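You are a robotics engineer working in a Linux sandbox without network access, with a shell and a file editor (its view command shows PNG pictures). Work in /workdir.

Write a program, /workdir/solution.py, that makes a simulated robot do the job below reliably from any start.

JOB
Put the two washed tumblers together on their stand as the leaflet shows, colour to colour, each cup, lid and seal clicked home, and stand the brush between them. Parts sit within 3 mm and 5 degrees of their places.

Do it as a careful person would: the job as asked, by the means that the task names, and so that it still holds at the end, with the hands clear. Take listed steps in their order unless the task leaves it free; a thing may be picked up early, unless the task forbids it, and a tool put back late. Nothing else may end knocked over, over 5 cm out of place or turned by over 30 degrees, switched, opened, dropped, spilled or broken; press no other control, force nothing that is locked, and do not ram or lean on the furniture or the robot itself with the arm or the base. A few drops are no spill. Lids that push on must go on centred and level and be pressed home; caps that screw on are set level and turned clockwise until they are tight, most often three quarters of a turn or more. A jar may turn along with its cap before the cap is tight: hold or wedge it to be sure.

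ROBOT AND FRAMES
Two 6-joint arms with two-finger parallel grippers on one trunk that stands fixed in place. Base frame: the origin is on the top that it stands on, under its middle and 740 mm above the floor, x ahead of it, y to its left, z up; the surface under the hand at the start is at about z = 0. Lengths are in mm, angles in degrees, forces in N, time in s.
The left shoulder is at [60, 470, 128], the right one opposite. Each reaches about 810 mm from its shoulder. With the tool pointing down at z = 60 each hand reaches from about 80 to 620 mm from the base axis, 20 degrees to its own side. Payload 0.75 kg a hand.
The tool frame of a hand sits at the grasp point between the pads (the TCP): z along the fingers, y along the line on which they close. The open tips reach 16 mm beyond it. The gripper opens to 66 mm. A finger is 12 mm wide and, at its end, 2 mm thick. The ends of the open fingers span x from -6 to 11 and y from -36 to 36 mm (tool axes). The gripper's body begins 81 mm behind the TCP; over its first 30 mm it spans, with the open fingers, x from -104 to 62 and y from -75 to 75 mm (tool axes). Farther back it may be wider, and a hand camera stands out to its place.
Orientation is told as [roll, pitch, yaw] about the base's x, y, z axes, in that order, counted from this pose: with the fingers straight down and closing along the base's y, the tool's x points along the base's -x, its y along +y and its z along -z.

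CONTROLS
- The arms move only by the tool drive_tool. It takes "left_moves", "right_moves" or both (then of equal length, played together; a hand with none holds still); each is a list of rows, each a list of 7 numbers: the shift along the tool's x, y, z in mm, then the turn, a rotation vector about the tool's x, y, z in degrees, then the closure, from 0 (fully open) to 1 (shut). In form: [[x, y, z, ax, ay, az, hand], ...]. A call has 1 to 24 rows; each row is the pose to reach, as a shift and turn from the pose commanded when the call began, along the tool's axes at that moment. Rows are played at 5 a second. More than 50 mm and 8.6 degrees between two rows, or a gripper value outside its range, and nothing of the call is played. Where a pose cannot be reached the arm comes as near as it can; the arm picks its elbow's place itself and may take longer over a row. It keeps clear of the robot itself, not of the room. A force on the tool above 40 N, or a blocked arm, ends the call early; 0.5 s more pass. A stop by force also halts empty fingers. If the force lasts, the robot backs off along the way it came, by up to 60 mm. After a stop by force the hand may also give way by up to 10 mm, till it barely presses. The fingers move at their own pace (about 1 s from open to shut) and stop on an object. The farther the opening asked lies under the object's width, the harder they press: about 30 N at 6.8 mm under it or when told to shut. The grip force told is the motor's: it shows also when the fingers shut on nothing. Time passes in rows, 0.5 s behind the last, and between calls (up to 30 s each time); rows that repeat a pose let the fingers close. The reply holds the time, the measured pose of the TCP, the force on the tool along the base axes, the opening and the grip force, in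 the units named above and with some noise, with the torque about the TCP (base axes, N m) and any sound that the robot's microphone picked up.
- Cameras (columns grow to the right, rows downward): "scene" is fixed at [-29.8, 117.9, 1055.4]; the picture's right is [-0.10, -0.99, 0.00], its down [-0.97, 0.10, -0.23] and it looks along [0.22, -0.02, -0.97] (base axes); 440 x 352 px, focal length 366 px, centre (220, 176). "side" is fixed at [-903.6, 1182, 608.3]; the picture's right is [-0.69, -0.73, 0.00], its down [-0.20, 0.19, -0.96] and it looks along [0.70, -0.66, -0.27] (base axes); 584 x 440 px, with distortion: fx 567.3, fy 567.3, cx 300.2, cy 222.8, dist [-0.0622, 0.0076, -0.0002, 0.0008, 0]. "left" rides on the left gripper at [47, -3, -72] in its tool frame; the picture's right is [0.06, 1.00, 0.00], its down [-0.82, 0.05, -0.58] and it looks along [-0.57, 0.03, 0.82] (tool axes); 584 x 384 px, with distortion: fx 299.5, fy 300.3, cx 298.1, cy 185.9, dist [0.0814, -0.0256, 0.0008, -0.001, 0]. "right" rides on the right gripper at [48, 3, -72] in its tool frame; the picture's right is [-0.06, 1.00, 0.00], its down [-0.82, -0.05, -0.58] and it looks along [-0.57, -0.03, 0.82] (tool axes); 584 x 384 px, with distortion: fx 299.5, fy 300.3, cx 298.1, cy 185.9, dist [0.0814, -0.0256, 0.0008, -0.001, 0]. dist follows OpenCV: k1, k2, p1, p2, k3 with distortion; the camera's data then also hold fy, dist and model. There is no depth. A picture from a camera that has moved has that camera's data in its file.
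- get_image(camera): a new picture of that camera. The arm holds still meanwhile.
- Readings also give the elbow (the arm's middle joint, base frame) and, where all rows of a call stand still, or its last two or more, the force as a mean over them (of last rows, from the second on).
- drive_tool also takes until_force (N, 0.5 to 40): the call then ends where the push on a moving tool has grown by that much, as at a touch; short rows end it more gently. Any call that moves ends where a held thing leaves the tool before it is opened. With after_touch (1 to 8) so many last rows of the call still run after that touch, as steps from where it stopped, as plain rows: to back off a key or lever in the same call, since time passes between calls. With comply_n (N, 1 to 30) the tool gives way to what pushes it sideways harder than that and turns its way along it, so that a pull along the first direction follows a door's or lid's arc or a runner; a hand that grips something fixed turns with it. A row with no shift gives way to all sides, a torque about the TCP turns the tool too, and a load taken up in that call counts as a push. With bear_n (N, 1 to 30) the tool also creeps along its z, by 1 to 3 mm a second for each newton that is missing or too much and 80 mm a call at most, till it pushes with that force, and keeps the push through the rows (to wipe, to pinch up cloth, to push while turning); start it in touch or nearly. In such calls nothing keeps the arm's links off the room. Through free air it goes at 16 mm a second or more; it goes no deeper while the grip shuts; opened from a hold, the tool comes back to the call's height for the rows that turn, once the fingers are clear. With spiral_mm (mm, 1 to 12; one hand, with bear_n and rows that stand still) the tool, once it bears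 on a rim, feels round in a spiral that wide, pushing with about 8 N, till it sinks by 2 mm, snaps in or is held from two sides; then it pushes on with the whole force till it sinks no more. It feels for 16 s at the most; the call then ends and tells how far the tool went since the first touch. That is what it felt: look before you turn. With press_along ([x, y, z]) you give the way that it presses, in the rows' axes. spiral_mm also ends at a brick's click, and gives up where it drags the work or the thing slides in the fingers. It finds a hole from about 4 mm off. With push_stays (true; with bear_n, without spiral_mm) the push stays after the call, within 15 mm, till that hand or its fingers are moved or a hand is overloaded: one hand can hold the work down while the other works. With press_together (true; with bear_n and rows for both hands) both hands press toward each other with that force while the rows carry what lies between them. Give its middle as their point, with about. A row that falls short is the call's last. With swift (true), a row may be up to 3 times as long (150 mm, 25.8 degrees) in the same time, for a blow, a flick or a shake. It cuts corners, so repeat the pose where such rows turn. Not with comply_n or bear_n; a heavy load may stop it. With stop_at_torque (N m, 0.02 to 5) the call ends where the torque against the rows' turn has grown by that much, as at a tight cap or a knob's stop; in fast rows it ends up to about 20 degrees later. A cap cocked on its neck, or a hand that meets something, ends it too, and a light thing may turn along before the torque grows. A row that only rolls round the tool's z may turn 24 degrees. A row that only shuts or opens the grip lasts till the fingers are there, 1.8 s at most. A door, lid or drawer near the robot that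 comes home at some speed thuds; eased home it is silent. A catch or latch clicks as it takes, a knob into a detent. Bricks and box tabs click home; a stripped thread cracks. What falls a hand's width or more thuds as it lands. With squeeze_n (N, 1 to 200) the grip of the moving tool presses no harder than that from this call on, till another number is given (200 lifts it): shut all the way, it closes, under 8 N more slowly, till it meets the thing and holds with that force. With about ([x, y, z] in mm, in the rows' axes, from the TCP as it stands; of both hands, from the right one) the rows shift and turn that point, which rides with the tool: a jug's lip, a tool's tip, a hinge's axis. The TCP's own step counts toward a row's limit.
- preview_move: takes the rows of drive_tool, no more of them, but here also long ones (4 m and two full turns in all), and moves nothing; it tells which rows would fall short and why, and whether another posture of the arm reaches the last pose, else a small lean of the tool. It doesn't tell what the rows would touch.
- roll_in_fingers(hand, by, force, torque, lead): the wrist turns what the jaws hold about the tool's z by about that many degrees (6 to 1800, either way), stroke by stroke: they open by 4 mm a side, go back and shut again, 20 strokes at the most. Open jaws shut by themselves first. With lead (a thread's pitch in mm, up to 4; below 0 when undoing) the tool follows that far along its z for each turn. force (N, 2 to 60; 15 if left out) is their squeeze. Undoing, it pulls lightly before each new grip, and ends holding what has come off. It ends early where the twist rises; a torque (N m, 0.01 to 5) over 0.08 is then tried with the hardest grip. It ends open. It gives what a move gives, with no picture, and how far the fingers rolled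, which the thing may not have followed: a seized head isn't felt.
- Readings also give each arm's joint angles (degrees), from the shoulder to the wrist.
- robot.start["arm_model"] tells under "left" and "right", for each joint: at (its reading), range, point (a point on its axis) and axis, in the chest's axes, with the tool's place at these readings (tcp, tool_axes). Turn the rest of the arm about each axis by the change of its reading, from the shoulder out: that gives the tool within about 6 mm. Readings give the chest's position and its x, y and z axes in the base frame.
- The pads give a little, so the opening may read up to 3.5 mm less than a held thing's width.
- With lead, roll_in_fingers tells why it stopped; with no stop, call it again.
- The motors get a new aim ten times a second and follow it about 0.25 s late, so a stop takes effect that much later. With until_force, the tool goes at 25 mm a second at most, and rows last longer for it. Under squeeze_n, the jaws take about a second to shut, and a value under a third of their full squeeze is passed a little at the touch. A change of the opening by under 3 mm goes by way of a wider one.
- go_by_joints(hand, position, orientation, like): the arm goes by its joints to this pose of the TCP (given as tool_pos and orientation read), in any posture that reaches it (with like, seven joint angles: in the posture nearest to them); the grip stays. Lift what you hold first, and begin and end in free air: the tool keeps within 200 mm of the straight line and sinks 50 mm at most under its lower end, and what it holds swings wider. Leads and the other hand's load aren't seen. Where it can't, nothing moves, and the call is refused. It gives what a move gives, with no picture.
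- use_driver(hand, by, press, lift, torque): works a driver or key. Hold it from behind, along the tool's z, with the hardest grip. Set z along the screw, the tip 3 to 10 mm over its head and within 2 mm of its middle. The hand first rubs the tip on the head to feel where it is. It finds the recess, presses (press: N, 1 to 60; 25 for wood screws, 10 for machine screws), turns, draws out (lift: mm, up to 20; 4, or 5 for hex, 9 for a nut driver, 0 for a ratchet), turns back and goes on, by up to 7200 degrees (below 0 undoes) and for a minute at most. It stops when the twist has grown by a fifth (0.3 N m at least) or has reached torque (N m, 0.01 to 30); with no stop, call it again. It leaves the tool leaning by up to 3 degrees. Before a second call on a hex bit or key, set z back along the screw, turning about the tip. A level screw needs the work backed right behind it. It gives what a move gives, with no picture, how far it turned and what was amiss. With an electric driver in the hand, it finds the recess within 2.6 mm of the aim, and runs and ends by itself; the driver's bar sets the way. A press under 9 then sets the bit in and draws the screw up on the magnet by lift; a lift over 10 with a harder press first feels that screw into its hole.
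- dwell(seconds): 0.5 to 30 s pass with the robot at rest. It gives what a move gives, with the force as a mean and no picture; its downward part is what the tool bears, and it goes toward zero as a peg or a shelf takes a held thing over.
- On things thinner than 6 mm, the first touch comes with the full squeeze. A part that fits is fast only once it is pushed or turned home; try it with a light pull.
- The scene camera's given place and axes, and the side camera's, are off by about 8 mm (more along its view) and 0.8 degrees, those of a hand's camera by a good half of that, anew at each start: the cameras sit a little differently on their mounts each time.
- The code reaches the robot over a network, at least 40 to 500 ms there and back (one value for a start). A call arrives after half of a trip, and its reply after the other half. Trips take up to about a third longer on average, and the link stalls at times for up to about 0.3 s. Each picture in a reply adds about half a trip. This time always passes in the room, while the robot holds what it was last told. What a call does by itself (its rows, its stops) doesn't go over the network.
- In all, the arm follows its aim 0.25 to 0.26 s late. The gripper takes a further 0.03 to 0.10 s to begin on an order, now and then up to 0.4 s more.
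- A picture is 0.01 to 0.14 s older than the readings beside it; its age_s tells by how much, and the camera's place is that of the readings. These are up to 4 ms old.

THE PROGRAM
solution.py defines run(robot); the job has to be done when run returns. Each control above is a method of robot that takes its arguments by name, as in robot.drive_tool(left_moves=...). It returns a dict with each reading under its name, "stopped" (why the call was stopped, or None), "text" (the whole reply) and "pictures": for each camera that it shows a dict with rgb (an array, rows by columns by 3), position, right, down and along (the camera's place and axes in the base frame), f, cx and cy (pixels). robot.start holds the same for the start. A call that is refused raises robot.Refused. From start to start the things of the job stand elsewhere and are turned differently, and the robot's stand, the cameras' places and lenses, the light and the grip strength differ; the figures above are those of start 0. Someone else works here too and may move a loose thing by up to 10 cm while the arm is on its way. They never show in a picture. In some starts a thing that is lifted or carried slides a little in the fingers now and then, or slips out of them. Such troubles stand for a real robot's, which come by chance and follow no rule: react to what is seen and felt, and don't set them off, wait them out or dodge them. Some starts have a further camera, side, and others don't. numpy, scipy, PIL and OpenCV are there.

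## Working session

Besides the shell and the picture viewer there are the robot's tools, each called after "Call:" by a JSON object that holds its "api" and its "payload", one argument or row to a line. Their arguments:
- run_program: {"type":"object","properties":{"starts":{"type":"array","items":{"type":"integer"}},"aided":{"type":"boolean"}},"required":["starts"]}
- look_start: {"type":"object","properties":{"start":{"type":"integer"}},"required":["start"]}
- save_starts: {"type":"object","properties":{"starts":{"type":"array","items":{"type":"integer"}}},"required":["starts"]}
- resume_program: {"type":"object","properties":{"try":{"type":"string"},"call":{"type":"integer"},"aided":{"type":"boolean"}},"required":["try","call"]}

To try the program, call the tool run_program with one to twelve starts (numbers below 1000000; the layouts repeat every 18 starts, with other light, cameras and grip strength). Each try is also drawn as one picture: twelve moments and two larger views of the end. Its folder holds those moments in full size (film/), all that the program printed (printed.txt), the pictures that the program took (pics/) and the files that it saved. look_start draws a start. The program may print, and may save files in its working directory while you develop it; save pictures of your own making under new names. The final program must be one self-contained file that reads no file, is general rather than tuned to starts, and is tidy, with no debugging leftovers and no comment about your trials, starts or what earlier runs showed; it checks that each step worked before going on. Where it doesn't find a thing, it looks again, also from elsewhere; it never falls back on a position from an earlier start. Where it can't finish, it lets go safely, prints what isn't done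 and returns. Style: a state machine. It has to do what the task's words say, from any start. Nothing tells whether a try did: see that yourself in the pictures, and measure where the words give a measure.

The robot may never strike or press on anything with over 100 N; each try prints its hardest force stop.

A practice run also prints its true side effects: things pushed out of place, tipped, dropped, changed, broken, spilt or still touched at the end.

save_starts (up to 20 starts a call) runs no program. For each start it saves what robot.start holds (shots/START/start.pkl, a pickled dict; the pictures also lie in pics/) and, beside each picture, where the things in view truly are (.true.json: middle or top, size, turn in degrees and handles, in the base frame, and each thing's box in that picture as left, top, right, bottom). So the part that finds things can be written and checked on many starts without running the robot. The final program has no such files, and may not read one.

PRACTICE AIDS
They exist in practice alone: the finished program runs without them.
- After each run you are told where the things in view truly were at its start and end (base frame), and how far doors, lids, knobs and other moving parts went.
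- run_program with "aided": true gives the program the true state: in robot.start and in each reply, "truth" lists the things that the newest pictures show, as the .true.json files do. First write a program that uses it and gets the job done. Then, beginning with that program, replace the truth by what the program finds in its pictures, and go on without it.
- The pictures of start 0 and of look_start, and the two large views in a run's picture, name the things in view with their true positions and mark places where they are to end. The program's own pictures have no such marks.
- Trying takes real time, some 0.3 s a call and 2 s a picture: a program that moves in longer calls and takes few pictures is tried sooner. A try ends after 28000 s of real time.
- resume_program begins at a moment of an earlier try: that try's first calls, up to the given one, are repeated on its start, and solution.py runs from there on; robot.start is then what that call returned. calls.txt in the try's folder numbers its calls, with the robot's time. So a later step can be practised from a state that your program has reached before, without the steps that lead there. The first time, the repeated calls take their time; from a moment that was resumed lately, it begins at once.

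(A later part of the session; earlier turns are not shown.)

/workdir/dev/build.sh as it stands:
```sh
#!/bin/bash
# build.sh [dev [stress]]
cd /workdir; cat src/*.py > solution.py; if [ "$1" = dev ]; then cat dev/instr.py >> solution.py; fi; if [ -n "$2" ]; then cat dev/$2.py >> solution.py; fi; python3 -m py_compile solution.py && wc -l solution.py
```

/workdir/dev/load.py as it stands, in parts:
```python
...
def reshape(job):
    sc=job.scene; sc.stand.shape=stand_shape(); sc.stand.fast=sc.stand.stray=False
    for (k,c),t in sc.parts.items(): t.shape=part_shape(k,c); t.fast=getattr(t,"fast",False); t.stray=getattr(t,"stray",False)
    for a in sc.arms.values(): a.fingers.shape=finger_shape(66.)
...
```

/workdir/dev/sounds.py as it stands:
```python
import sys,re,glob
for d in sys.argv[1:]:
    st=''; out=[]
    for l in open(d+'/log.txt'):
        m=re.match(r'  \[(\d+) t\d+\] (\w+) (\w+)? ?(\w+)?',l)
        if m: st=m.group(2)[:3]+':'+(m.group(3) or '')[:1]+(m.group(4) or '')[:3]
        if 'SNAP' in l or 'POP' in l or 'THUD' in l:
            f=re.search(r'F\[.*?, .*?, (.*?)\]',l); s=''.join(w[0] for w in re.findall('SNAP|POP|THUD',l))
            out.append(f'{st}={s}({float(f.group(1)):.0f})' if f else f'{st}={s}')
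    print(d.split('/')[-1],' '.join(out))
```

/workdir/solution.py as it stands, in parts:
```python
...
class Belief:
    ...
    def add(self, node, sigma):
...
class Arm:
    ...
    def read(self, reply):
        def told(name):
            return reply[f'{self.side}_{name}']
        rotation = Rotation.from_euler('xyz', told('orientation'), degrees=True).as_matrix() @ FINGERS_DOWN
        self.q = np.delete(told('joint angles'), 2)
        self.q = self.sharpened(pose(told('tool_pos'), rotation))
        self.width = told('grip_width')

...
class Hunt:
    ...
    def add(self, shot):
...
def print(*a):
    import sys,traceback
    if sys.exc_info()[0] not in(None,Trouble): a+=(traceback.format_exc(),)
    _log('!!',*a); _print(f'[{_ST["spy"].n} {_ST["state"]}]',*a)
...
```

```bash
cd /workdir && export OMP_NUM_THREADS=1 && python3 dev/ends.py runs/030_start* 2>&1 | tail -30; python3 dev/sounds.py runs/030_start* 2>&1 | tail -30; cat dev/ends.py; ls runs/030_start84 | head -20; diff -rq src /tmp/src_v10
```

```text
030_start84 ostraw [0.8, 0.9] |1.2| t0  sbrush [0.6, -0.4] |0.7| t0  tstraw [1.6, -0.3] |1.6| t0
030_start85 oboot [-0.1, 1.7] |1.7| t0  olid [-0.1, 1.7] |1.7| t0  oseal [-0.1, 1.7] |1.7| t0  ostraw [-1.9, 0.4] |2.0| t1  otumbler [-0.1, 1.7] |1.7| t0  sbrush [1.2, -0.0] |1.2| t0  tstraw [-0.7, -0.1] |0.7| t0
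030_start86 ostraw [1.9, -1.0] |2.2| t0  sbrush [-1.0, -2.3] |2.5| t0  tstraw [0.3, 0.2] |0.3| t0
030_start87 oboot [-0.9, -1.5] |1.8| t0  olid [-0.9, -1.5] |1.8| t0  oseal [-0.9, -1.5] |1.8| t0  ostraw [-0.0, -1.0] |1.0| t0  otumbler [-0.9, -1.5] |1.8| t0  sbrush [0.9, -0.9] |1.2| t0  tstraw [-0.5, -0.2] |0.6| t0
030_start88 ostraw [-0.4, 0.8] |0.8| t0  sbrush [0.4, -0.2] |0.5| t0  tstraw [0.7, 1.0] |1.3| t0
030_start89 oboot [1.3, 1.9] |2.3| t0  olid [1.3, 1.9] |2.3| t0  oseal [1.3, 1.9] |2.3| t0  ostraw [2.3, 1.9] |3.0| t0  otumbler [1.3, 1.9] |2.3| t0  sbrush [0.3, 1.7] |1.7| t0  tstraw [-0.7, -1.1] |1.3| t0
030_start90 ostraw [-0.2, 0.8] |0.9| t0  sbrush [-0.0, 1.2] |1.2| t0  tboot [-1.1, 1.6] |2.0| t0  tlid [-1.1, 1.6] |2.0| t0  tseal [-1.1, 1.6] |2.0| t0  tstraw [-1.1, 1.6] |2.0| t0  ttumbler [-1.1, 1.6] |2.0| t0
030_start91 ostraw [-1.5, 0.7] |1.7| t0  sbrush [-1.2, -0.4] |1.2| t0  tstraw [-0.7, -0.1] |0.7| t0
030_start92 ostraw [-0.2, 1.1] |1.1| t0  sbrush [0.8, -0.3] |0.8| t0  tstraw [-0.1, 0.7] |0.7| t0
030_start93 ostraw [0.1, 0.9] |0.9| t0  sbrush [-0.5, -0.4] |0.7| t0  tstraw [-1.9, -1.1] |2.2| t0
030_start94 ostraw [-0.3, 1.2] |1.2| t1  sbrush [-1.3, -1.3] |1.9| t0  tstraw [-0.7, 0.4] |0.8| t1
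030_start95 ostraw [-1.0, -1.1] |1.5| t0  sbrush [0.0, -0.4] |0.4| t0  tstraw [0.0, -0.1] |0.1| t0
030_start84 ins:tcup=S(6) ins:ocup=S(8) ins:tlid=SP(10) gra:tcup=S(5) ins:olid=SP(13) gra:ocup=S(3) ins:tsea=S(6) ins:osea=S(3)
030_start85 ins:tcup=S(1) ins:ocup=S(4) ins:tlid=SP(13) tig:tcup=S(10) ins:olid=SP(12) gra:ocup=S(6) ins:tsea=S(4) ins:osea=SP(13) gra:ocup=S(6)
030_start86 ins:tcup=S(5) ins:ocup=S(8) car:tlid=T(-0) ins:tlid=SP(9) tig:tcup=S(5) ins:olid=SP(13) gra:ocup=S(0) ins:tsea=S(5) ins:osea=S(3)
030_start87 ins:tcup=S(3) ins:ocup=S(5) ins:tlid=S(13) ins:olid=SP(12) gra:ocup=S(4) ins:tsea=S(4) ins:osea=S(2)
030_start88 ins:tcup=S(10) ins:ocup=S(2) ins:tlid=SP(7) gra:tcup=S(3) ins:olid=SP(11) gra:ocup=S(2) ins:tsea=S(2) ins:osea=S(4)
030_start89 ins:tcup=S(6) ins:ocup=S(-2) ins:tlid=SP(9) gra:tcup=S(6) ins:olid=SP(6) gra:ocup=S(2) ins:tsea=S(4) ins:osea=S(0)
030_start90 ins:tcup=S(4) ins:ocup=S(6) ins:tlid=SP(10) gra:tcup=S(6) ins:olid=SP(8) gra:ocup=S(5) ins:tsea=S(8) ins:osea=S(6)
030_start91 ins:tcup=S(11) ins:ocup=S(7) ins:tlid=SP(12) gra:tcup=S(0) ins:olid=SP(12) gra:ocup=S(3) ins:tsea=SP(10) gra:tcup=S(6) ins:osea=S(3)
030_start92 ins:tcup=S(7) ins:ocup=S(6) ins:tlid=SP(11) gra:tcup=S(6) ins:olid=SP(8) gra:ocup=S(5) ins:tsea=S(2) ins:osea=SP(11) gra:ocup=S(8)
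030_start93 ins:tcup=S(1) ins:ocup=S(4) ins:tlid=SP(13) gra:tcup=S(3) ins:olid=SP(10) gra:ocup=S(4) ins:tsea=S(2) ins:osea=SP(7) gra:ocup=S(6)
030_start94 ins:tcup=S(3) ins:ocup=S(5) ins:tlid=SP(9) gra:tcup=S(6) ins:olid=SP(9) gra:ocup=S(4) ins:tsea=S(2) ins:osea=S(2)
030_start95 ins:tcup=S(12) ins:ocup=S(3) ins:tlid=SP(12) gra:tcup=S(5) ins:olid=SP(12) gra:ocup=S(4) ins:tsea=S(8) ins:osea=S(5)
"""end offsets of all parts from their places, from the last truth in the log (aided runs)"""
import pickle,sys,numpy as np
def tr(r):
    t=r.get('truth'); return {} if t is None else {x['name']:x for x in (t['things'] if isinstance(t,dict) else t)}
for run in sys.argv[1:]:
    T={}
    for n,k,kw,r in pickle.load(open(run+'/log.pkl','rb')): T.update(tr(r))
    s=T['tumbler stand']; a=np.radians(s['yaw']); R=np.array([[np.cos(a),-np.sin(a)],[np.sin(a),np.cos(a)]]); out=[]
    for n,t in T.items():
        at=(0,31.4) if 'brush' in n else (-56,-5.9) if 'teal' in n else (56,-5.9) if 'orange' in n else None
        if at:
            e=R.T@(np.array(t['centre'][:2])-s['centre'][:2])-at
            if 'brush' in n or n.endswith('straw') or np.hypot(*e)>1.5: out.append(f"{n[0]}{n.split()[-1]} {np.round(e,1).tolist()} |{np.hypot(*e):.1f}| t{t['tilt']}")
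    print(run[5:],'  '.join(sorted(out)))
calls.txt
end.pkz
film
film.png
log.pkl
log.txt
look_001.pkz
look_002.pkz
look_003.pkz
look_004.pkz
look_005.pkz
look_006.pkz
look_007.pkz
look_008.pkz
look_009.pkz
look_010.pkz
look_011.pkz
look_012.pkz
look_013.pkz
look_014.pkz
```

```bash
cd /workdir && dev/build.sh && cp solution.py /tmp/solution_v10_clean.py && echo "--- file/truth/debug use:" && grep -nE "open\(|pickle|truth|imwrite|np\.save|np\.load|import os|import sys|breakpoint|TODO|XXX" solution.py; echo "--- prints:"; grep -n "print(" solution.py; echo "--- words about trials:"; grep -niE "\b(trial|run [0-9]|start [0-9]|earlier|tuned|debug|experiment)" solution.py; echo "--- long lines:"; awk 'length>120' solution.py | wc -l; python3 - <<'E'
import ast,re
src=open('/workdir/solution.py').read(); t=ast.parse(src)
names=set()
for n in ast.walk(t):
    if isinstance(n,(ast.FunctionDef,ast.ClassDef)): names.add(n.name)
    if isinstance(n,ast.Name) and isinstance(n.ctx,ast.Store): names.add(n.id)
    if isinstance(n,ast.Attribute) and isinstance(n.ctx,ast.Store): names.add(n.attr)
    if isinstance(n,ast.arg): names.add(n.arg)
    if isinstance(n,ast.alias): names.add(n.asname or n.name)
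print('used only once:',[x for x in sorted(names) if len(re.findall(r'\b'+re.escape(x)+r'\b',src))<2])
E
```

```text
2346 solution.py
--- file/truth/debug use:
--- prints:
1841:                print(f'{state.__name__} ({self.part.name}): {trouble}')
1845:        print('Not done: ' + ', '.join(undone) if undone else 'All parts are in their places.')
--- words about trials:
--- long lines:
0
used only once: []
```

Call:
{"api": "run_program", "payload": {
  "starts": [100,101,102,103,104,105,106,107,108,109,110,111],
  "aided": false
}}

```text
start 100: the program ran to its end; ended at 599 s after 397 calls; force stops 0; side effects: none; picture: runs/031_start100/film.png
truly, at the start (base frame, mm): tumbler stand middle [309.0, -110.0, 29.0], turned 36.0 degrees; teal silicone boot middle [148.0, -319.0, 15.0], turned 32.0 degrees; teal straw middle [345.0, -491.0, 18.0], turned -97.0 degrees; orange silicone boot middle [117.0, -147.0, 15.0], turned -133.0 degrees; orange straw middle [356.0, -403.0, 18.0], turned -97.0 degrees; straw brush middle [369.0, -448.0, 19.0], turned -97.0 degrees; teal tumbler middle [352.0, 47.0, 53.0], turned -110.0 degrees; teal tumbler lid middle [144.0, 159.0, 11.0], turned 152.0 degrees; teal straw seal middle [248.0, 232.0, 10.0], turned 147.0 degrees; orange tumbler middle [418.0, 186.0, 53.0], turned 167.0 degrees; orange tumbler lid middle [384.0, -272.0, 11.0], turned -71.0 degrees; orange straw seal middle [251.0, -321.0, 10.0], turned -145.0 degrees; leaflet middle [565.0, -122.0, 133.0], turned -92.0 degrees; straw rest middle [350.0, -447.0, 10.0], turned -97.0 degrees
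truly, at the end (base frame, mm): tumbler stand middle [309.0, -110.0, 29.0], turned 36.0 degrees; teal silicone boot middle [269.0, -148.0, 27.0], turned 31.0 degrees; teal straw middle [269.0, -148.0, 106.0], turned -16.0 degrees; orange silicone boot middle [359.0, -82.0, 27.0], turned -174.0 degrees; orange straw middle [358.0, -81.0, 106.0], turned 29.0 degrees; straw brush middle [291.0, -86.0, 99.0], turned -109.0 degrees; teal tumbler middle [269.0, -148.0, 69.0], turned -113.0 degrees; teal tumbler lid middle [269.0, -148.0, 123.0], turned 124.0 degrees; teal straw seal middle [269.0, -148.0, 136.0], turned -154.0 degrees; orange tumbler middle [359.0, -82.0, 69.0], turned 142.0 degrees; orange tumbler lid middle [359.0, -82.0, 123.0], turned -51.0 degrees; orange straw seal middle [359.0, -82.0, 136.0], turned -127.0 degrees; straw rest middle [350.0, -447.0, 10.0], turned -97.0 degrees
All parts are in their places.

start 101: the program ran to its end; ended at 827 s after 462 calls; force stops 0; side effects: none; picture: runs/031_start101/film.png
truly, at the start (base frame, mm): tumbler stand middle [390.0, -56.0, 29.0], turned 69.0 degrees; teal silicone boot middle [219.0, -62.0, 15.0], turned -12.0 degrees; teal straw middle [271.0, -447.0, 18.0], turned -92.0 degrees; orange silicone boot middle [235.0, -155.0, 15.0], turned 100.0 degrees; orange straw middle [274.0, -359.0, 18.0], turned -92.0 degrees; straw brush middle [291.0, -403.0, 19.0], turned -92.0 degrees; teal tumbler middle [351.0, 133.0, 53.0], turned -88.0 degrees; teal tumbler lid middle [204.0, 129.0, 11.0], turned -86.0 degrees; teal straw seal middle [256.0, 231.0, 10.0], turned -128.0 degrees; orange tumbler middle [465.0, 226.0, 53.0], turned 156.0 degrees; orange tumbler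 lid middle [427.0, -231.0, 11.0], turned -111.0 degrees; orange straw seal middle [323.0, -271.0, 10.0], turned -84.0 degrees; leaflet middle [595.0, -59.0, 133.0], turned -92.0 degrees; straw rest middle [272.0, -403.0, 10.0], turned -92.0 degrees
truly, at the end (base frame, mm): tumbler stand middle [390.0, -56.0, 29.0], turned 69.0 degrees; teal silicone boot middle [377.0, -110.0, 27.0], turned 1.0 degrees; teal straw middle [377.0, -110.0, 106.0], turned -87.0 degrees; orange silicone boot middle [415.0, -6.0, 27.0], turned 83.0 degrees; orange straw middle [414.0, -6.0, 106.0], turned -60.0 degrees; straw brush middle [361.0, -46.0, 99.0], turned -162.0 degrees; teal tumbler middle [377.0, -110.0, 69.0], turned -109.0 degrees; teal tumbler lid middle [377.0, -110.0, 123.0], turned -123.0 degrees; teal straw seal middle [377.0, -110.0, 136.0], turned 135.0 degrees; orange tumbler middle [415.0, -6.0, 69.0], turned 126.0 degrees; orange tumbler lid middle [415.0, -6.0, 123.0], turned -95.0 degrees; orange straw seal middle [415.0, -6.0, 136.0], turned -71.0 degrees; straw rest middle [272.0, -403.0, 10.0], turned -92.0 degrees
carry (brush): stopped in row 21 (right hand): the held thing left the tool; the commanded pose is now the measured one
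carry (brush): stopped in row 10 (right hand): the held thing left the tool; the commanded pose is now the measured one
All parts are in their places.

start 102: the program ran to its end; ended at 666 s after 378 calls; force stops 0; side effects: none; picture: runs/031_start102/film.png
truly, at the start (base frame, mm): tumbler stand middle [297.0, -75.0, 29.0], turned 3.0 degrees; teal silicone boot middle [190.0, -247.0, 15.0], turned 58.0 degrees; teal straw middle [322.0, -542.0, 18.0], turned -64.0 degrees; orange silicone boot middle [223.0, 310.0, 15.0], turned 26.0 degrees; orange straw middle [283.0, -463.0, 18.0], turned -64.0 degrees; straw brush middle [319.0, -493.0, 19.0], turned -64.0 degrees; teal tumbler middle [348.0, 43.0, 53.0], turned -107.0 degrees; teal tumbler lid middle [217.0, 96.0, 11.0], turned 50.0 degrees; teal straw seal middle [335.0, 125.0, 10.0], turned 166.0 degrees; orange tumbler middle [445.0, 136.0, 53.0], turned -68.0 degrees; orange tumbler lid middle [413.0, -241.0, 11.0], turned -64.0 degrees; orange straw seal middle [325.0, -337.0, 10.0], turned -36.0 degrees; leaflet middle [571.0, -154.0, 133.0], turned -91.0 degrees
truly, at the end (base frame, mm): tumbler stand middle [297.0, -75.0, 29.0], turned 3.0 degrees; teal silicone boot middle [242.0, -84.0, 27.0], turned 61.0 degrees; teal straw middle [243.0, -84.0, 106.0], turned -72.0 degrees; orange silicone boot middle [354.0, -77.0, 27.0], turned 29.0 degrees; orange straw middle [355.0, -76.0, 106.0], turned 30.0 degrees; straw brush middle [295.0, -44.0, 99.0], turned -134.0 degrees; teal tumbler middle [242.0, -84.0, 69.0], turned -110.0 degrees; teal tumbler lid middle [242.0, -84.0, 123.0], turned 40.0 degrees; teal straw seal middle [242.0, -84.0, 136.0],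 turned 143.0 degrees; orange tumbler middle [354.0, -77.0, 69.0], turned -105.0 degrees; orange tumbler lid middle [354.0, -77.0, 123.0], turned -60.0 degrees; orange straw seal middle [354.0, -77.0, 136.0], turned -15.0 degrees; straw rest middle [302.0, -502.0, 10.0], turned -64.0 degrees; leaflet middle [571.0, -154.0, 133.0], turned -91.0 degrees
All parts are in their places.

start 103: the program ran to its end; ended at 605 s after 418 calls; force stops 0; side effects: none; picture: runs/031_start103/film.png
truly, at the start (base frame, mm): tumbler stand middle [314.0, -93.0, 29.0], turned -97.0 degrees; teal silicone boot middle [173.0, -143.0, 15.0], turned 54.0 degrees; teal straw middle [243.0, -436.0, 18.0], turned -108.0 degrees; orange silicone boot middle [141.0, 169.0, 15.0], turned 51.0 degrees; orange straw middle [270.0, -353.0, 18.0], turned -108.0 degrees; straw brush middle [274.0, -400.0, 19.0], turned -108.0 degrees; teal tumbler middle [341.0, 118.0, 53.0], turned -107.0 degrees; teal tumbler lid middle [241.0, 148.0, 11.0], turned -133.0 degrees; teal straw seal middle [446.0, 318.0, 10.0], turned -54.0 degrees; orange tumbler middle [344.0, 226.0, 53.0], turned -45.0 degrees; orange tumbler lid middle [376.0, -247.0, 11.0], turned -88.0 degrees; orange straw seal middle [212.0, -252.0, 10.0], turned -65.0 degrees; leaflet middle [560.0, -52.0, 133.0], turned -93.0 degrees; straw rest middle [256.0, -394.0, 10.0], turned -108.0 degrees
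truly, at the end (base frame, mm): tumbler stand middle [314.0, -93.0, 29.0], turned -97.0 degrees; teal silicone boot middle [315.0, -36.0, 27.0], turned 67.0 degrees; teal straw middle [316.0, -36.0, 106.0], turned -90.0 degrees; orange silicone boot middle [301.0, -147.0, 27.0], turned 12.0 degrees; orange straw middle [302.0, -146.0, 106.0], turned -60.0 degrees; straw brush middle [346.0, -96.0, 99.0], turned 11.0 degrees; teal tumbler middle [315.0, -36.0, 69.0], turned -113.0 degrees; teal tumbler lid middle [315.0, -36.0, 123.0], turned -129.0 degrees; teal straw seal middle [315.0, -36.0, 136.0], turned -76.0 degrees; orange tumbler middle [301.0, -147.0, 69.0], turned -68.0 degrees; orange tumbler lid middle [301.0, -147.0, 123.0], turned -74.0 degrees; orange straw seal middle [301.0, -147.0, 136.0], turned -110.0 degrees; straw rest middle [256.0, -395.0, 10.0], turned -108.0 degrees
approach (teal seal): it is not where it was
All parts are in their places.

start 104: the program ran to its end; ended at 708 s after 455 calls; force stops 0; side effects: none; picture: runs/031_start104/film.png
truly, at the start (base frame, mm): tumbler stand middle [405.0, -29.0, 29.0], turned 119.0 degrees; teal silicone boot middle [187.0, -168.0, 15.0], turned -50.0 degrees; teal straw middle [265.0, -481.0, 18.0], turned -85.0 degrees; orange silicone boot middle [207.0, 191.0, 15.0], turned 91.0 degrees; orange straw middle [257.0, -393.0, 18.0], turned -85.0 degrees; straw brush middle [280.0, -435.0, 19.0], turned -85.0 degrees; teal tumbler middle [415.0, 143.0, 53.0], turned -95.0 degrees; teal tumbler lid middle [315.0, 157.0, 11.0], turned 165.0 degrees; teal straw seal middle [300.0, 251.0, 10.0], turned -88.0 degrees; orange tumbler middle [464.0, 266.0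, 53.0], turned -112.0 degrees; orange tumbler lid middle [355.0, -189.0, 11.0], turned -93.0 degrees; orange straw seal middle [285.0, -204.0, 10.0], turned -64.0 degrees; leaflet middle [625.0, -85.0, 133.0], turned -88.0 degrees
truly, at the end (base frame, mm): tumbler stand middle [405.0, -29.0, 29.0], turned 119.0 degrees; teal silicone boot middle [439.0, -75.0, 27.0], turned -8.0 degrees; teal straw middle [439.0, -75.0, 106.0], turned -30.0 degrees; orange silicone boot middle [384.0, 23.0, 27.0], turned 90.0 degrees; orange straw middle [385.0, 24.0, 106.0], turned -44.0 degrees; straw brush middle [378.0, -45.0, 99.0], turned -90.0 degrees; teal tumbler middle [439.0, -75.0, 69.0], turned -111.0 degrees; teal tumbler lid middle [439.0, -75.0, 123.0], turned 158.0 degrees; teal straw seal middle [439.0, -75.0, 136.0], turned 165.0 degrees; orange tumbler middle [384.0, 23.0, 69.0], turned -148.0 degrees; orange tumbler lid middle [384.0, 23.0, 123.0], turned -77.0 degrees; orange straw seal middle [384.0, 23.0, 136.0], turned -63.0 degrees; straw rest middle [261.0, -437.0, 10.0], turned -85.0 degrees
All parts are in their places.

start 105: the program ran to its end; ended at 660 s after 417 calls; force stops 0; side effects: none; picture: runs/031_start105/film.png
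truly, at the start (base frame, mm): tumbler stand middle [341.0, -138.0, 29.0], turned 60.0 degrees; teal silicone boot middle [169.0, -291.0, 15.0], turned 122.0 degrees; teal straw middle [455.0, -513.0, 18.0], turned -58.0 degrees; orange silicone boot middle [248.0, 23.0, 15.0], turned -173.0 degrees; orange straw middle [408.0, -438.0, 18.0], turned -58.0 degrees; straw brush middle [447.0, -465.0, 19.0], turned -58.0 degrees; teal tumbler middle [408.0, 98.0, 53.0], turned -95.0 degrees; teal tumbler lid middle [254.0, 163.0, 11.0], turned 67.0 degrees; teal straw seal middle [480.0, 290.0, 10.0], turned 37.0 degrees; orange tumbler middle [416.0, 190.0, 53.0], turned -58.0 degrees; orange tumbler lid middle [436.0, -334.0, 11.0], turned -95.0 degrees; orange straw seal middle [242.0, -333.0, 10.0], turned -63.0 degrees; leaflet middle [611.0, -154.0, 133.0], turned -85.0 degrees; straw rest middle [431.0, -476.0, 10.0], turned -58.0 degrees
truly, at the end (base frame, mm): tumbler stand middle [341.0, -138.0, 29.0], turned 60.0 degrees; teal silicone boot middle [319.0, -189.0, 27.0], turned 125.0 degrees; teal straw middle [319.0, -189.0, 106.0], turned 0.0 degrees; orange silicone boot middle [374.0, -93.0, 27.0], turned 168.0 degrees; orange straw middle [373.0, -94.0, 106.0], turned -90.0 degrees; straw brush middle [315.0, -123.0, 99.0], turned -126.0 degrees; teal tumbler middle [319.0, -189.0, 69.0], turned -109.0 degrees; teal tumbler lid middle [319.0, -189.0, 123.0], turned 32.0 degrees; teal straw seal middle [319.0, -189.0, 136.0], turned -54.0 degrees; orange tumbler middle [374.0, -93.0, 69.0], turned -84.0 degrees; orange tumbler lid middle [374.0, -93.0, 123.0], turned -83.0 degrees; orange straw seal middle [374.0, -93.0, 136.0], turned -43.0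 degrees; straw rest middle [428.0, -474.0, 10.0], turned -58.0 degrees
All parts are in their places.

start 106: the program ran to its end; ended at 713 s after 391 calls; force stops 0; side effects: none; picture: runs/031_start106/film.png
truly, at the start (base frame, mm): tumbler stand middle [277.0, -12.0, 29.0], turned 141.0 degrees; teal silicone boot middle [458.0, 40.0, 15.0], turned 38.0 degrees; teal straw middle [224.0, -357.0, 18.0], turned -114.0 degrees; orange silicone boot middle [234.0, 154.0, 15.0], turned 160.0 degrees; orange straw middle [260.0, -277.0, 18.0], turned -114.0 degrees; straw brush middle [260.0, -324.0, 19.0], turned -114.0 degrees; teal tumbler middle [332.0, 192.0, 53.0], turned -33.0 degrees; teal tumbler lid middle [306.0, 357.0, 11.0], turned -97.0 degrees; teal straw seal middle [355.0, 441.0, 10.0], turned -112.0 degrees; orange tumbler middle [406.0, 289.0, 53.0], turned -93.0 degrees; orange tumbler lid middle [454.0, -145.0, 11.0], turned 31.0 degrees; orange straw seal middle [265.0, -159.0, 10.0], turned -94.0 degrees; leaflet middle [622.0, 111.0, 133.0], turned -88.0 degrees; straw rest middle [242.0, -317.0, 10.0], turned -114.0 degrees
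truly, at the end (base frame, mm): tumbler stand middle [277.0, -12.0, 29.0], turned 141.0 degrees; teal silicone boot middle [324.0, -43.0, 27.0], turned 43.0 degrees; teal straw middle [323.0, -43.0, 106.0], turned -89.0 degrees; orange silicone boot middle [237.0, 29.0, 27.0], turned -151.0 degrees; orange straw middle [237.0, 30.0, 106.0], turned -31.0 degrees; straw brush middle [258.0, -36.0, 99.0], turned -79.0 degrees; teal tumbler middle [324.0, -43.0, 69.0], turned -47.0 degrees; teal tumbler lid middle [324.0, -43.0, 123.0], turned -125.0 degrees; teal straw seal middle [324.0, -43.0, 136.0], turned -166.0 degrees; orange tumbler middle [237.0, 29.0, 69.0], turned -139.0 degrees; orange tumbler lid middle [237.0, 29.0, 123.0], turned 51.0 degrees; orange straw seal middle [237.0, 29.0, 136.0], turned -46.0 degrees; straw rest middle [241.0, -317.0, 10.0], turned -114.0 degrees
All parts are in their places.

start 107: the program ran to its end; ended at 601 s after 413 calls; force stops 0; side effects: none; picture: runs/031_start107/film.png
truly, at the start (base frame, mm): tumbler stand middle [361.0, -7.0, 29.0], turned -2.0 degrees; teal silicone boot middle [287.0, -160.0, 15.0], turned 149.0 degrees; teal straw middle [314.0, -450.0, 18.0], turned -88.0 degrees; orange silicone boot middle [85.0, 52.0, 15.0], turned -1.0 degrees; orange straw middle [312.0, -362.0, 18.0], turned -88.0 degrees; straw brush middle [332.0, -405.0, 19.0], turned -88.0 degrees; teal tumbler middle [370.0, 116.0, 53.0], turned -110.0 degrees; teal tumbler lid middle [248.0, 245.0, 11.0], turned 174.0 degrees; teal straw seal middle [484.0, 305.0, 10.0], turned -103.0 degrees; orange tumbler middle [464.0, 230.0, 53.0], turned -101.0 degrees; orange tumbler lid middle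 [416.0, -217.0, 11.0], turned 160.0 degrees; orange straw seal middle [387.0, -302.0, 10.0], turned -84.0 degrees; leaflet middle [598.0, -34.0, 133.0], turned -90.0 degrees; straw rest middle [313.0, -406.0, 10.0], turned -88.0 degrees
truly, at the end (base frame, mm): tumbler stand middle [361.0, -7.0, 29.0], turned -2.0 degrees; teal silicone boot middle [306.0, -11.0, 27.0], turned 153.0 degrees; teal straw middle [305.0, -10.0, 106.0], turned 1.0 degrees; orange silicone boot middle [416.0, -15.0, 27.0], turned -91.0 degrees; orange straw middle [415.0, -15.0, 106.0], turned 14.0 degrees; straw brush middle [363.0, 24.0, 99.0], turned -13.0 degrees; teal tumbler middle [306.0, -11.0, 69.0], turned -120.0 degrees; teal tumbler lid middle [306.0, -11.0, 123.0], turned 166.0 degrees; teal straw seal middle [306.0, -11.0, 136.0], turned -142.0 degrees; orange tumbler middle [416.0, -15.0, 69.0], turned -124.0 degrees; orange tumbler lid middle [416.0, -15.0, 123.0], turned -173.0 degrees; orange straw seal middle [416.0, -15.0, 136.0], turned -89.0 degrees; straw rest middle [313.0, -406.0, 10.0], turned -88.0 degrees
All parts are in their places.

start 108: the program ran to its end; ended at 599 s after 398 calls; force stops 0; side effects: none; picture: runs/031_start108/film.png
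truly, at the start (base frame, mm): tumbler stand middle [353.0, 73.0, 29.0], turned -50.0 degrees; teal silicone boot middle [298.0, -89.0, 15.0], turned -76.0 degrees; teal straw middle [210.0, -365.0, 18.0], turned -122.0 degrees; orange silicone boot middle [132.0, 203.0, 15.0], turned -135.0 degrees; orange straw middle [257.0, -291.0, 18.0], turned -122.0 degrees; straw brush middle [250.0, -338.0, 19.0], turned -122.0 degrees; teal tumbler middle [428.0, 236.0, 53.0], turned -112.0 degrees; teal tumbler lid middle [247.0, 300.0, 11.0], turned -123.0 degrees; teal straw seal middle [336.0, 431.0, 10.0], turned -68.0 degrees; orange tumbler middle [494.0, 338.0, 53.0], turned 115.0 degrees; orange tumbler lid middle [430.0, -142.0, 11.0], turned -68.0 degrees; orange straw seal middle [354.0, -186.0, 10.0], turned -101.0 degrees; leaflet middle [583.0, 48.0, 133.0], turned -90.0 degrees; straw rest middle [233.0, -328.0, 10.0], turned -122.0 degrees
truly, at the end (base frame, mm): tumbler stand middle [353.0, 73.0, 29.0], turned -50.0 degrees; teal silicone boot middle [313.0, 112.0, 27.0], turned -68.0 degrees; teal straw middle [312.0, 113.0, 106.0], turned -15.0 degrees; orange silicone boot middle [383.0, 26.0, 27.0], turned -120.0 degrees; orange straw middle [384.0, 25.0, 106.0], turned 15.0 degrees; straw brush middle [375.0, 90.0, 99.0], turned -62.0 degrees; teal tumbler middle [313.0, 112.0, 69.0], turned -135.0 degrees; teal tumbler lid middle [313.0, 112.0, 123.0], turned -142.0 degrees; teal straw seal middle [313.0, 112.0, 136.0], turned -127.0 degrees; orange tumbler middle [383.0, 26.0, 69.0], turned 60.0 degrees; orange tumbler lid middle [383.0, 26.0, 123.0], turned -53.0 degrees; orange straw seal middle [383.0, 26.0, 136.0], turned -81.0 degrees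; straw rest middle [233.0, -329.0, 10.0], turned -123.0 degrees
All parts are in their places.

start 109: the program ran to its end; ended at 620 s after 380 calls; force stops 0; side effects: none; picture: runs/031_start109/film.png
truly, at the start (base frame, mm): tumbler stand middle [316.0, 58.0, 29.0], turned -94.0 degrees; teal silicone boot middle [131.0, -65.0, 15.0], turned 16.0 degrees; teal straw middle [270.0, -389.0, 18.0], turned -72.0 degrees; orange silicone boot middle [435.0, -24.0, 15.0], turned -132.0 degrees; orange straw middle [242.0, -306.0, 18.0], turned -72.0 degrees; straw brush middle [274.0, -341.0, 19.0], turned -72.0 degrees; teal tumbler middle [437.0, 196.0, 53.0], turned -122.0 degrees; teal tumbler lid middle [176.0, 207.0, 11.0], turned -137.0 degrees; teal straw seal middle [358.0, 337.0, 10.0], turned 15.0 degrees; orange tumbler middle [459.0, 292.0, 53.0], turned -91.0 degrees; orange tumbler lid middle [408.0, -189.0, 11.0], turned 67.0 degrees; orange straw seal middle [346.0, -102.0, 10.0], turned -141.0 degrees; leaflet middle [613.0, 54.0, 133.0], turned -91.0 degrees; straw rest middle [256.0, -348.0, 10.0], turned -72.0 degrees
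truly, at the end (base frame, mm): tumbler stand middle [316.0, 58.0, 29.0], turned -94.0 degrees; teal silicone boot middle [315.0, 113.0, 27.0], turned 41.0 degrees; teal straw middle [315.0, 113.0, 106.0], turned -30.0 degrees; orange silicone boot middle [306.0, 3.0, 27.0], turned -127.0 degrees; orange straw middle [306.0, 3.0, 106.0], turned 14.0 degrees; straw brush middle [347.0, 55.0, 99.0], turned 9.0 degrees; teal tumbler middle [315.0, 113.0, 69.0], turned -124.0 degrees; teal tumbler lid middle [315.0, 113.0, 123.0], turned -123.0 degrees; teal straw seal middle [315.0, 113.0, 136.0], turned -3.0 degrees; orange tumbler middle [306.0, 3.0, 69.0], turned -134.0 degrees; orange tumbler lid middle [306.0, 3.0, 123.0], turned 86.0 degrees; orange straw seal middle [306.0, 3.0, 136.0], turned -149.0 degrees; straw rest middle [256.0, -348.0, 10.0], turned -72.0 degrees
All parts are in their places.

start 110: the program ran to its end; ended at 781 s after 409 calls; force stops 0; side effects: none; picture: runs/031_start110/film.png
truly, at the start (base frame, mm): tumbler stand middle [341.0, -94.0, 29.0], turned -83.0 degrees; teal silicone boot middle [175.0, -191.0, 15.0], turned 94.0 degrees; teal straw middle [350.0, -470.0, 18.0], turned -69.0 degrees; orange silicone boot middle [473.0, -90.0, 15.0], turned 58.0 degrees; orange straw middle [318.0, -388.0, 18.0], turned -69.0 degrees; straw brush middle [351.0, -421.0, 19.0], turned -69.0 degrees; teal tumbler middle [464.0, 44.0, 53.0], turned -105.0 degrees; teal tumbler lid middle [162.0, 142.0, 11.0], turned 127.0 degrees; teal straw seal middle [483.0, 251.0, 10.0], turned -101.0 degrees; orange tumbler middle [334.0, 124.0, 53.0], turned -77.0 degrees; orange tumbler lid middle [400.0,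 -266.0, 11.0], turned -86.0 degrees; orange straw seal middle [282.0, -256.0, 10.0], turned -47.0 degrees; leaflet middle [624.0, -70.0, 133.0], turned -90.0 degrees; straw rest middle [334.0, -429.0, 10.0], turned -69.0 degrees
truly, at the end (base frame, mm): tumbler stand middle [341.0, -94.0, 29.0], turned -83.0 degrees; teal silicone boot middle [329.0, -38.0, 27.0], turned 126.0 degrees; teal straw middle [330.0, -38.0, 106.0], turned -90.0 degrees; orange silicone boot middle [341.0, -149.0, 27.0], turned 49.0 degrees; orange straw middle [341.0, -149.0, 106.0], turned -74.0 degrees; straw brush middle [373.0, -91.0, 99.0], turned 25.0 degrees; teal tumbler middle [329.0, -38.0, 69.0], turned -123.0 degrees; teal tumbler lid middle [329.0, -38.0, 123.0], turned 112.0 degrees; teal straw seal middle [329.0, -38.0, 136.0], turned -135.0 degrees; orange tumbler middle [341.0, -149.0, 69.0], turned -101.0 degrees; orange tumbler lid middle [341.0, -149.0, 123.0], turned -67.0 degrees; orange straw seal middle [341.0, -149.0, 136.0], turned -20.0 degrees; straw rest middle [333.0, -428.0, 10.0], turned -69.0 degrees
carry (teal boot): stopped in row 9 (right hand): the held thing left the tool; the commanded pose is now the measured one
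All parts are in their places.

start 111: the program ran to its end; ended at 780 s after 460 calls; force stops 0; side effects: none; picture: runs/031_start111/film.png
truly, at the start (base frame, mm): tumbler stand middle [366.0, -106.0, 29.0], turned -91.0 degrees; teal silicone boot middle [474.0, -108.0, 15.0], turned -2.0 degrees; teal straw middle [360.0, -507.0, 18.0], turned -78.0 degrees; orange silicone boot middle [270.0, 22.0, 15.0], turned -95.0 degrees; orange straw middle [341.0, -421.0, 18.0], turned -78.0 degrees; straw brush middle [369.0, -459.0, 19.0], turned -78.0 degrees; teal tumbler middle [453.0, 48.0, 53.0], turned -78.0 degrees; teal tumbler lid middle [229.0, 192.0, 11.0], turned -86.0 degrees; teal straw seal middle [355.0, 295.0, 10.0], turned -100.0 degrees; orange tumbler middle [479.0, 160.0, 53.0], turned 64.0 degrees; orange tumbler lid middle [443.0, -304.0, 11.0], turned -102.0 degrees; orange straw seal middle [285.0, -305.0, 10.0], turned -99.0 degrees; leaflet middle [627.0, -140.0, 133.0], turned -89.0 degrees; straw rest middle [350.0, -464.0, 10.0], turned -78.0 degrees
truly, at the end (base frame, mm): tumbler stand middle [366.0, -106.0, 29.0], turned -90.0 degrees; teal silicone boot middle [360.0, -49.0, 27.0], turned -67.0 degrees; teal straw middle [360.0, -48.0, 106.0], turned -89.0 degrees; orange silicone boot middle [359.0, -161.0, 27.0], turned -114.0 degrees; orange straw middle [359.0, -160.0, 106.0], turned -89.0 degrees; straw brush middle [398.0, -106.0, 99.0], turned 15.0 degrees; teal tumbler middle [360.0, -49.0, 69.0], turned -97.0 degrees; teal tumbler lid middle [360.0, -49.0, 123.0], turned -91.0 degrees; teal straw seal middle [360.0, -49.0, 136.0], turned -142.0 degrees; orange tumbler middle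 [359.0, -161.0, 69.0], turned -20.0 degrees; orange tumbler lid middle [359.0, -161.0, 123.0], turned -15.0 degrees; orange straw seal middle [359.0, -161.0, 136.0], turned -80.0 degrees; straw rest middle [350.0, -464.0, 10.0], turned -78.0 degrees
carry (orange cup): stopped in row 11 (right hand): the held thing left the tool; the commanded pose is now the measured one
approach (orange lid): it is not where it was
carry (teal seal): stopped in row 16 (left hand): the held thing left the tool; the commanded pose is now the measured one
All parts are in their places.
```

```bash
cd /workdir && ls runs/031_start101 runs/031_start101/film; ls runs/031_start101/pics | wc -l; head -c 1500 runs/031_start101/calls.txt; echo; echo ...; grep -ciE "snap|pop|click" runs/031_start101/calls.txt; cat runs/031_start101/printed.txt
```

```text
runs/031_start101:
calls.txt
film
film.png
pics
printed.txt
solution.py

runs/031_start101/film:
00_0s.png
01_23s.png
02_91s.png
03_118s.png
04_147s.png
05_209s.png
06_264s.png
07_364s.png
08_449s.png
09_560s.png
10_769s.png
11_827s.png
238
1 1.6 s go_by_joints
2 5.0 s drive_tool
3 5.3 s get_image
4 7.5 s drive_tool
5 7.8 s get_image
6 10.2 s drive_tool
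7 10.5 s get_image
8 12.9 s drive_tool
9 13.2 s get_image
10 14.4 s go_by_joints
11 17.8 s drive_tool
12 18.1 s get_image
13 20.3 s drive_tool
14 20.6 s get_image
15 23.0 s drive_tool
16 23.3 s get_image
17 25.7 s drive_tool
18 26.0 s get_image
19 59.2 s drive_tool
20 59.5 s get_image
21 61.4 s drive_tool
22 62.8 s drive_tool
23 64.2 s drive_tool
24 65.8 s drive_tool
25 69.4 s drive_tool
26 74.4 s drive_tool
27 74.7 s get_image
28 75.5 s get_image
29 77.2 s drive_tool
30 77.5 s get_image
31 78.3 s get_image
32 80.0 s drive_tool
33 81.2 s drive_tool
34 82.4 s drive_tool
35 83.4 s drive_tool
36 84.4 s drive_tool
37 85.4 s drive_tool
38 86.6 s drive_tool
39 88.0 s drive_tool
40 89.6 s drive_tool
41 89.9 s get_image
42 90.8 s get_image
43 96.9 s drive_tool
44 100.6 s drive_tool
45 100.9 s get_image
46 102.8 s drive_tool
47 104.2 s drive_tool
48 105.6 s drive_tool
49 107.2 s drive_tool
50 110.7 s drive_tool
51 115.0 s drive_tool
52 115.3 s get_image
53 116.1 s get_image
54 117.7 s drive_tool
55 118.0 s get_image
56 118.8 s get_image
57 120.5 s drive_tool
58 121.9 s drive_tool
59 123.5 s drive_tool
60 124.5 s drive_tool
61 125.7 s drive_tool
62 127.3 s drive_tool
63 128.9 s drive_tool
64 130.1 s drive_tool
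65 131.3 s drive_tool
66 132.5 s drive_tool
67 133.5 s drive_tool
68 134.7 s drive_tool
69 136.5 s drive_tool
70 138.1 s drive_tool
71 138.4 s get_image
72 139.3 s g
...
0
carry (brush): stopped in row 21 (right hand): the held thing left the tool; the commanded pose is now the measured one
carry (brush): stopped in row 10 (right hand): the held thing left the tool; the commanded pose is now the measured one
All parts are in their places.
```

View /workdir/runs/031_start101/film.png

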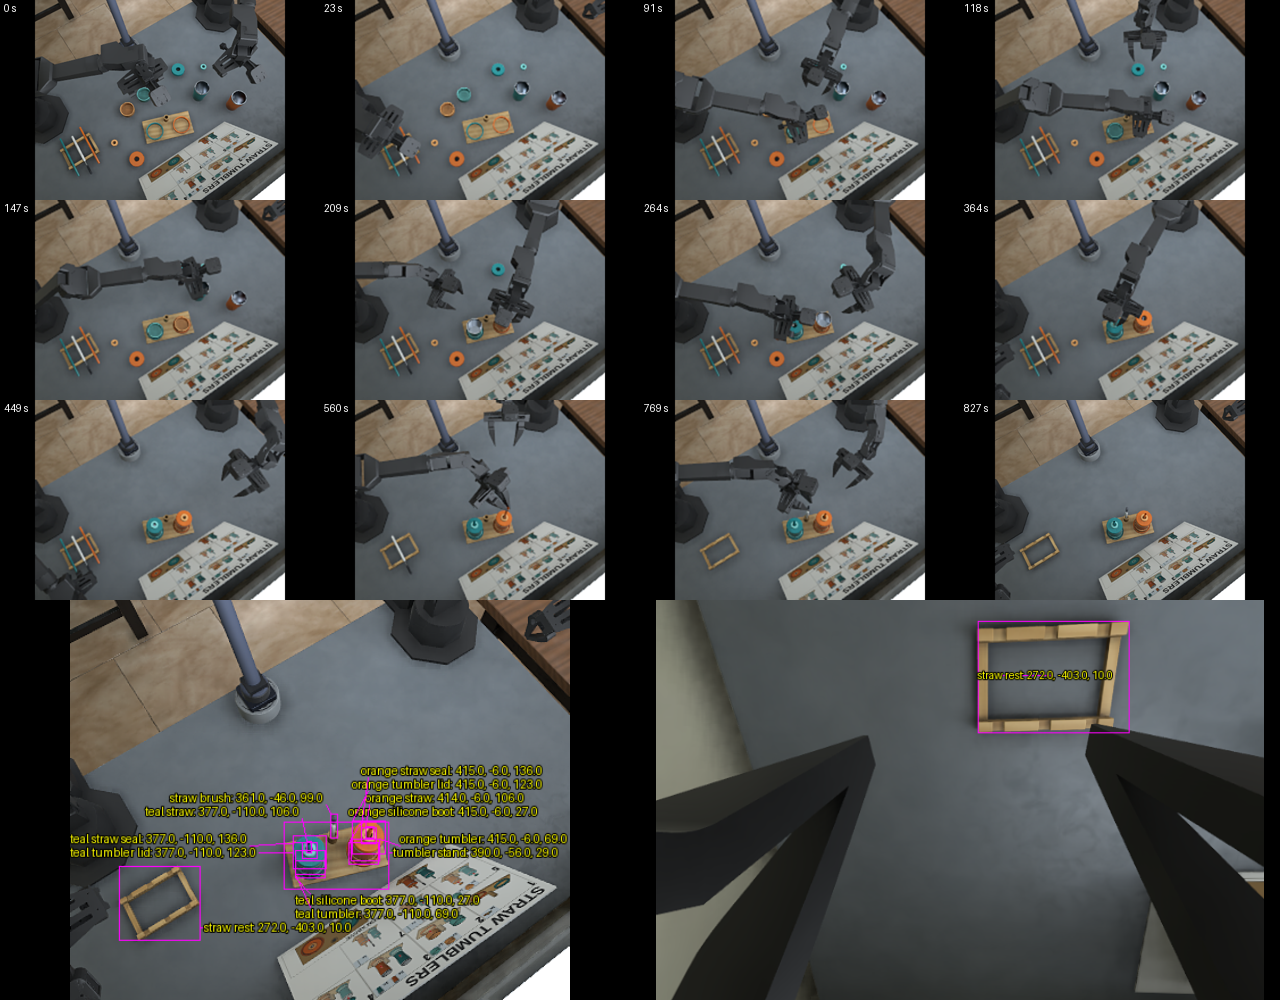

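```bash
cd /workdir && cat > dev/measure.py <<'E'
"""offsets from the places, from lines 'start sx sy yaw | tcup | tstraw | ocup | ostraw | brush' on stdin"""
import sys,numpy as np
for line in sys.stdin:
    if not line.strip(): continue
    v=[float(x) for x in line.replace('|',' ').split()]
    a=np.radians(v[3]); R=np.array([[np.cos(a),-np.sin(a)],[np.sin(a),np.cos(a)]])
    P=np.array(v[4:]).reshape(5,2); at=np.array([(-56,-5.9)]*2+[(56,-5.9)]*2+[(0,31.4)])
    e=(P-v[1:3])@R-at
    print(int(v[0]),'  '.join(f'{n} {np.hypot(*x):.1f}' for n,x in zip(('teal','t-straw','orange','o-straw','brush'),e)),' max %.1f'%np.hypot(*e.T).max())
E
python3 dev/measure.py <<'E'
100 309 -110 36 | 269 -148 | 269 -148 | 359 -82 | 358 -81 | 291 -86
101 390 -56 69 | 377 -110 | 377 -110 | 415 -6 | 414 -6 | 361 -46
102 297 -75 3 | 242 -84 | 243 -84 | 354 -77 | 355 -76 | 295 -44
103 314 -93 -97 | 315 -36 | 316 -36 | 301 -147 | 302 -146 | 346 -96
104 405 -29 119 | 439 -75 | 439 -75 | 384 23 | 385 24 | 378 -45
105 341 -138 60 | 319 -189 | 319 -189 | 374 -93 | 373 -94 | 315 -123
106 277 -12 141 | 324 -43 | 323 -43 | 237 29 | 237 30 | 258 -36
107 361 -7 -2 | 306 -11 | 305 -10 | 416 -15 | 415 -15 | 363 24
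108 353 73 -50 | 313 112 | 312 113 | 383 26 | 384 25 | 375 90
109 316 58 -94 | 315 113 | 315 113 | 306 3 | 306 3 | 347 55
110 341 -94 -83 | 329 -38 | 330 -38 | 341 -149 | 341 -149 | 373 -91
111 366 -106 -90 | 360 -49 | 360 -48 | 359 -161 | 359 -160 | 398 -106
E
cat > dev/lastpics.py <<'E'
"""sheet of the last hand pictures of runs -> /tmp/m.png"""
import sys,glob,cv2,numpy as np
tiles=[]
for run in sys.argv[1:]:
    for p in sorted(glob.glob(run+'/pics/*.png')+glob.glob(run+'/pics/*.jpg'))[-2:]:
        im=cv2.imread(p)[::-1,::-1][:, 92:492].copy()
        cv2.putText(im,run[-3:]+' '+p.split('/')[-1][:-4],(4,376),0,.55,(0,255,255),1,cv2.LINE_AA); tiles.append(im)
while len(tiles)%4: tiles.append(tiles[0]*0)
cv2.imwrite('/tmp/m.png',np.vstack([np.hstack(tiles[i:i+4]) for i in range(0,len(tiles),4)]))
E
ls runs/031_start101/pics | tail -4; python3 dev/lastpics.py runs/031_start10[0-5] && cp /tmp/m.png /tmp/m1.png && python3 dev/lastpics.py runs/031_start10[6-9] runs/031_start11[01] && cp /tmp/m.png /tmp/m2.png
```

```text
100 teal 1.9  t-straw 1.9  orange 1.2  o-straw 0.9  brush 1.5  max 1.9
101 teal 1.6  t-straw 1.6  orange 0.6  o-straw 1.6  brush 1.3  max 1.6
102 teal 0.6  t-straw 1.6  orange 1.2  o-straw 2.6  brush 0.5  max 2.6
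103 teal 0.7  t-straw 1.2  orange 0.9  o-straw 2.0  brush 1.2  max 2.0
104 teal 1.7  t-straw 1.7  orange 1.0  o-straw 2.3  brush 0.9  max 2.3
105 teal 1.0  t-straw 1.0  orange 0.6  o-straw 1.9  brush 1.4  max 1.9
106 teal 0.4  t-straw 1.3  orange 1.2  o-straw 2.2  brush 0.9  max 2.2
107 teal 1.2  t-straw 1.0  orange 0.8  o-straw 1.8  brush 1.0  max 1.8
108 teal 0.5  t-straw 1.0  orange 1.5  o-straw 1.4  brush 3.8  max 3.8
109 teal 1.6  t-straw 1.6  orange 0.5  o-straw 0.5  brush 0.9  max 1.6
110 teal 1.3  t-straw 2.0  orange 1.6  o-straw 1.6  brush 1.2  max 2.0
111 teal 1.0  t-straw 2.0  orange 1.5  o-straw 2.3  brush 0.6  max 2.3
505_left.json
505_left.png
509_right.json
509_right.png
```

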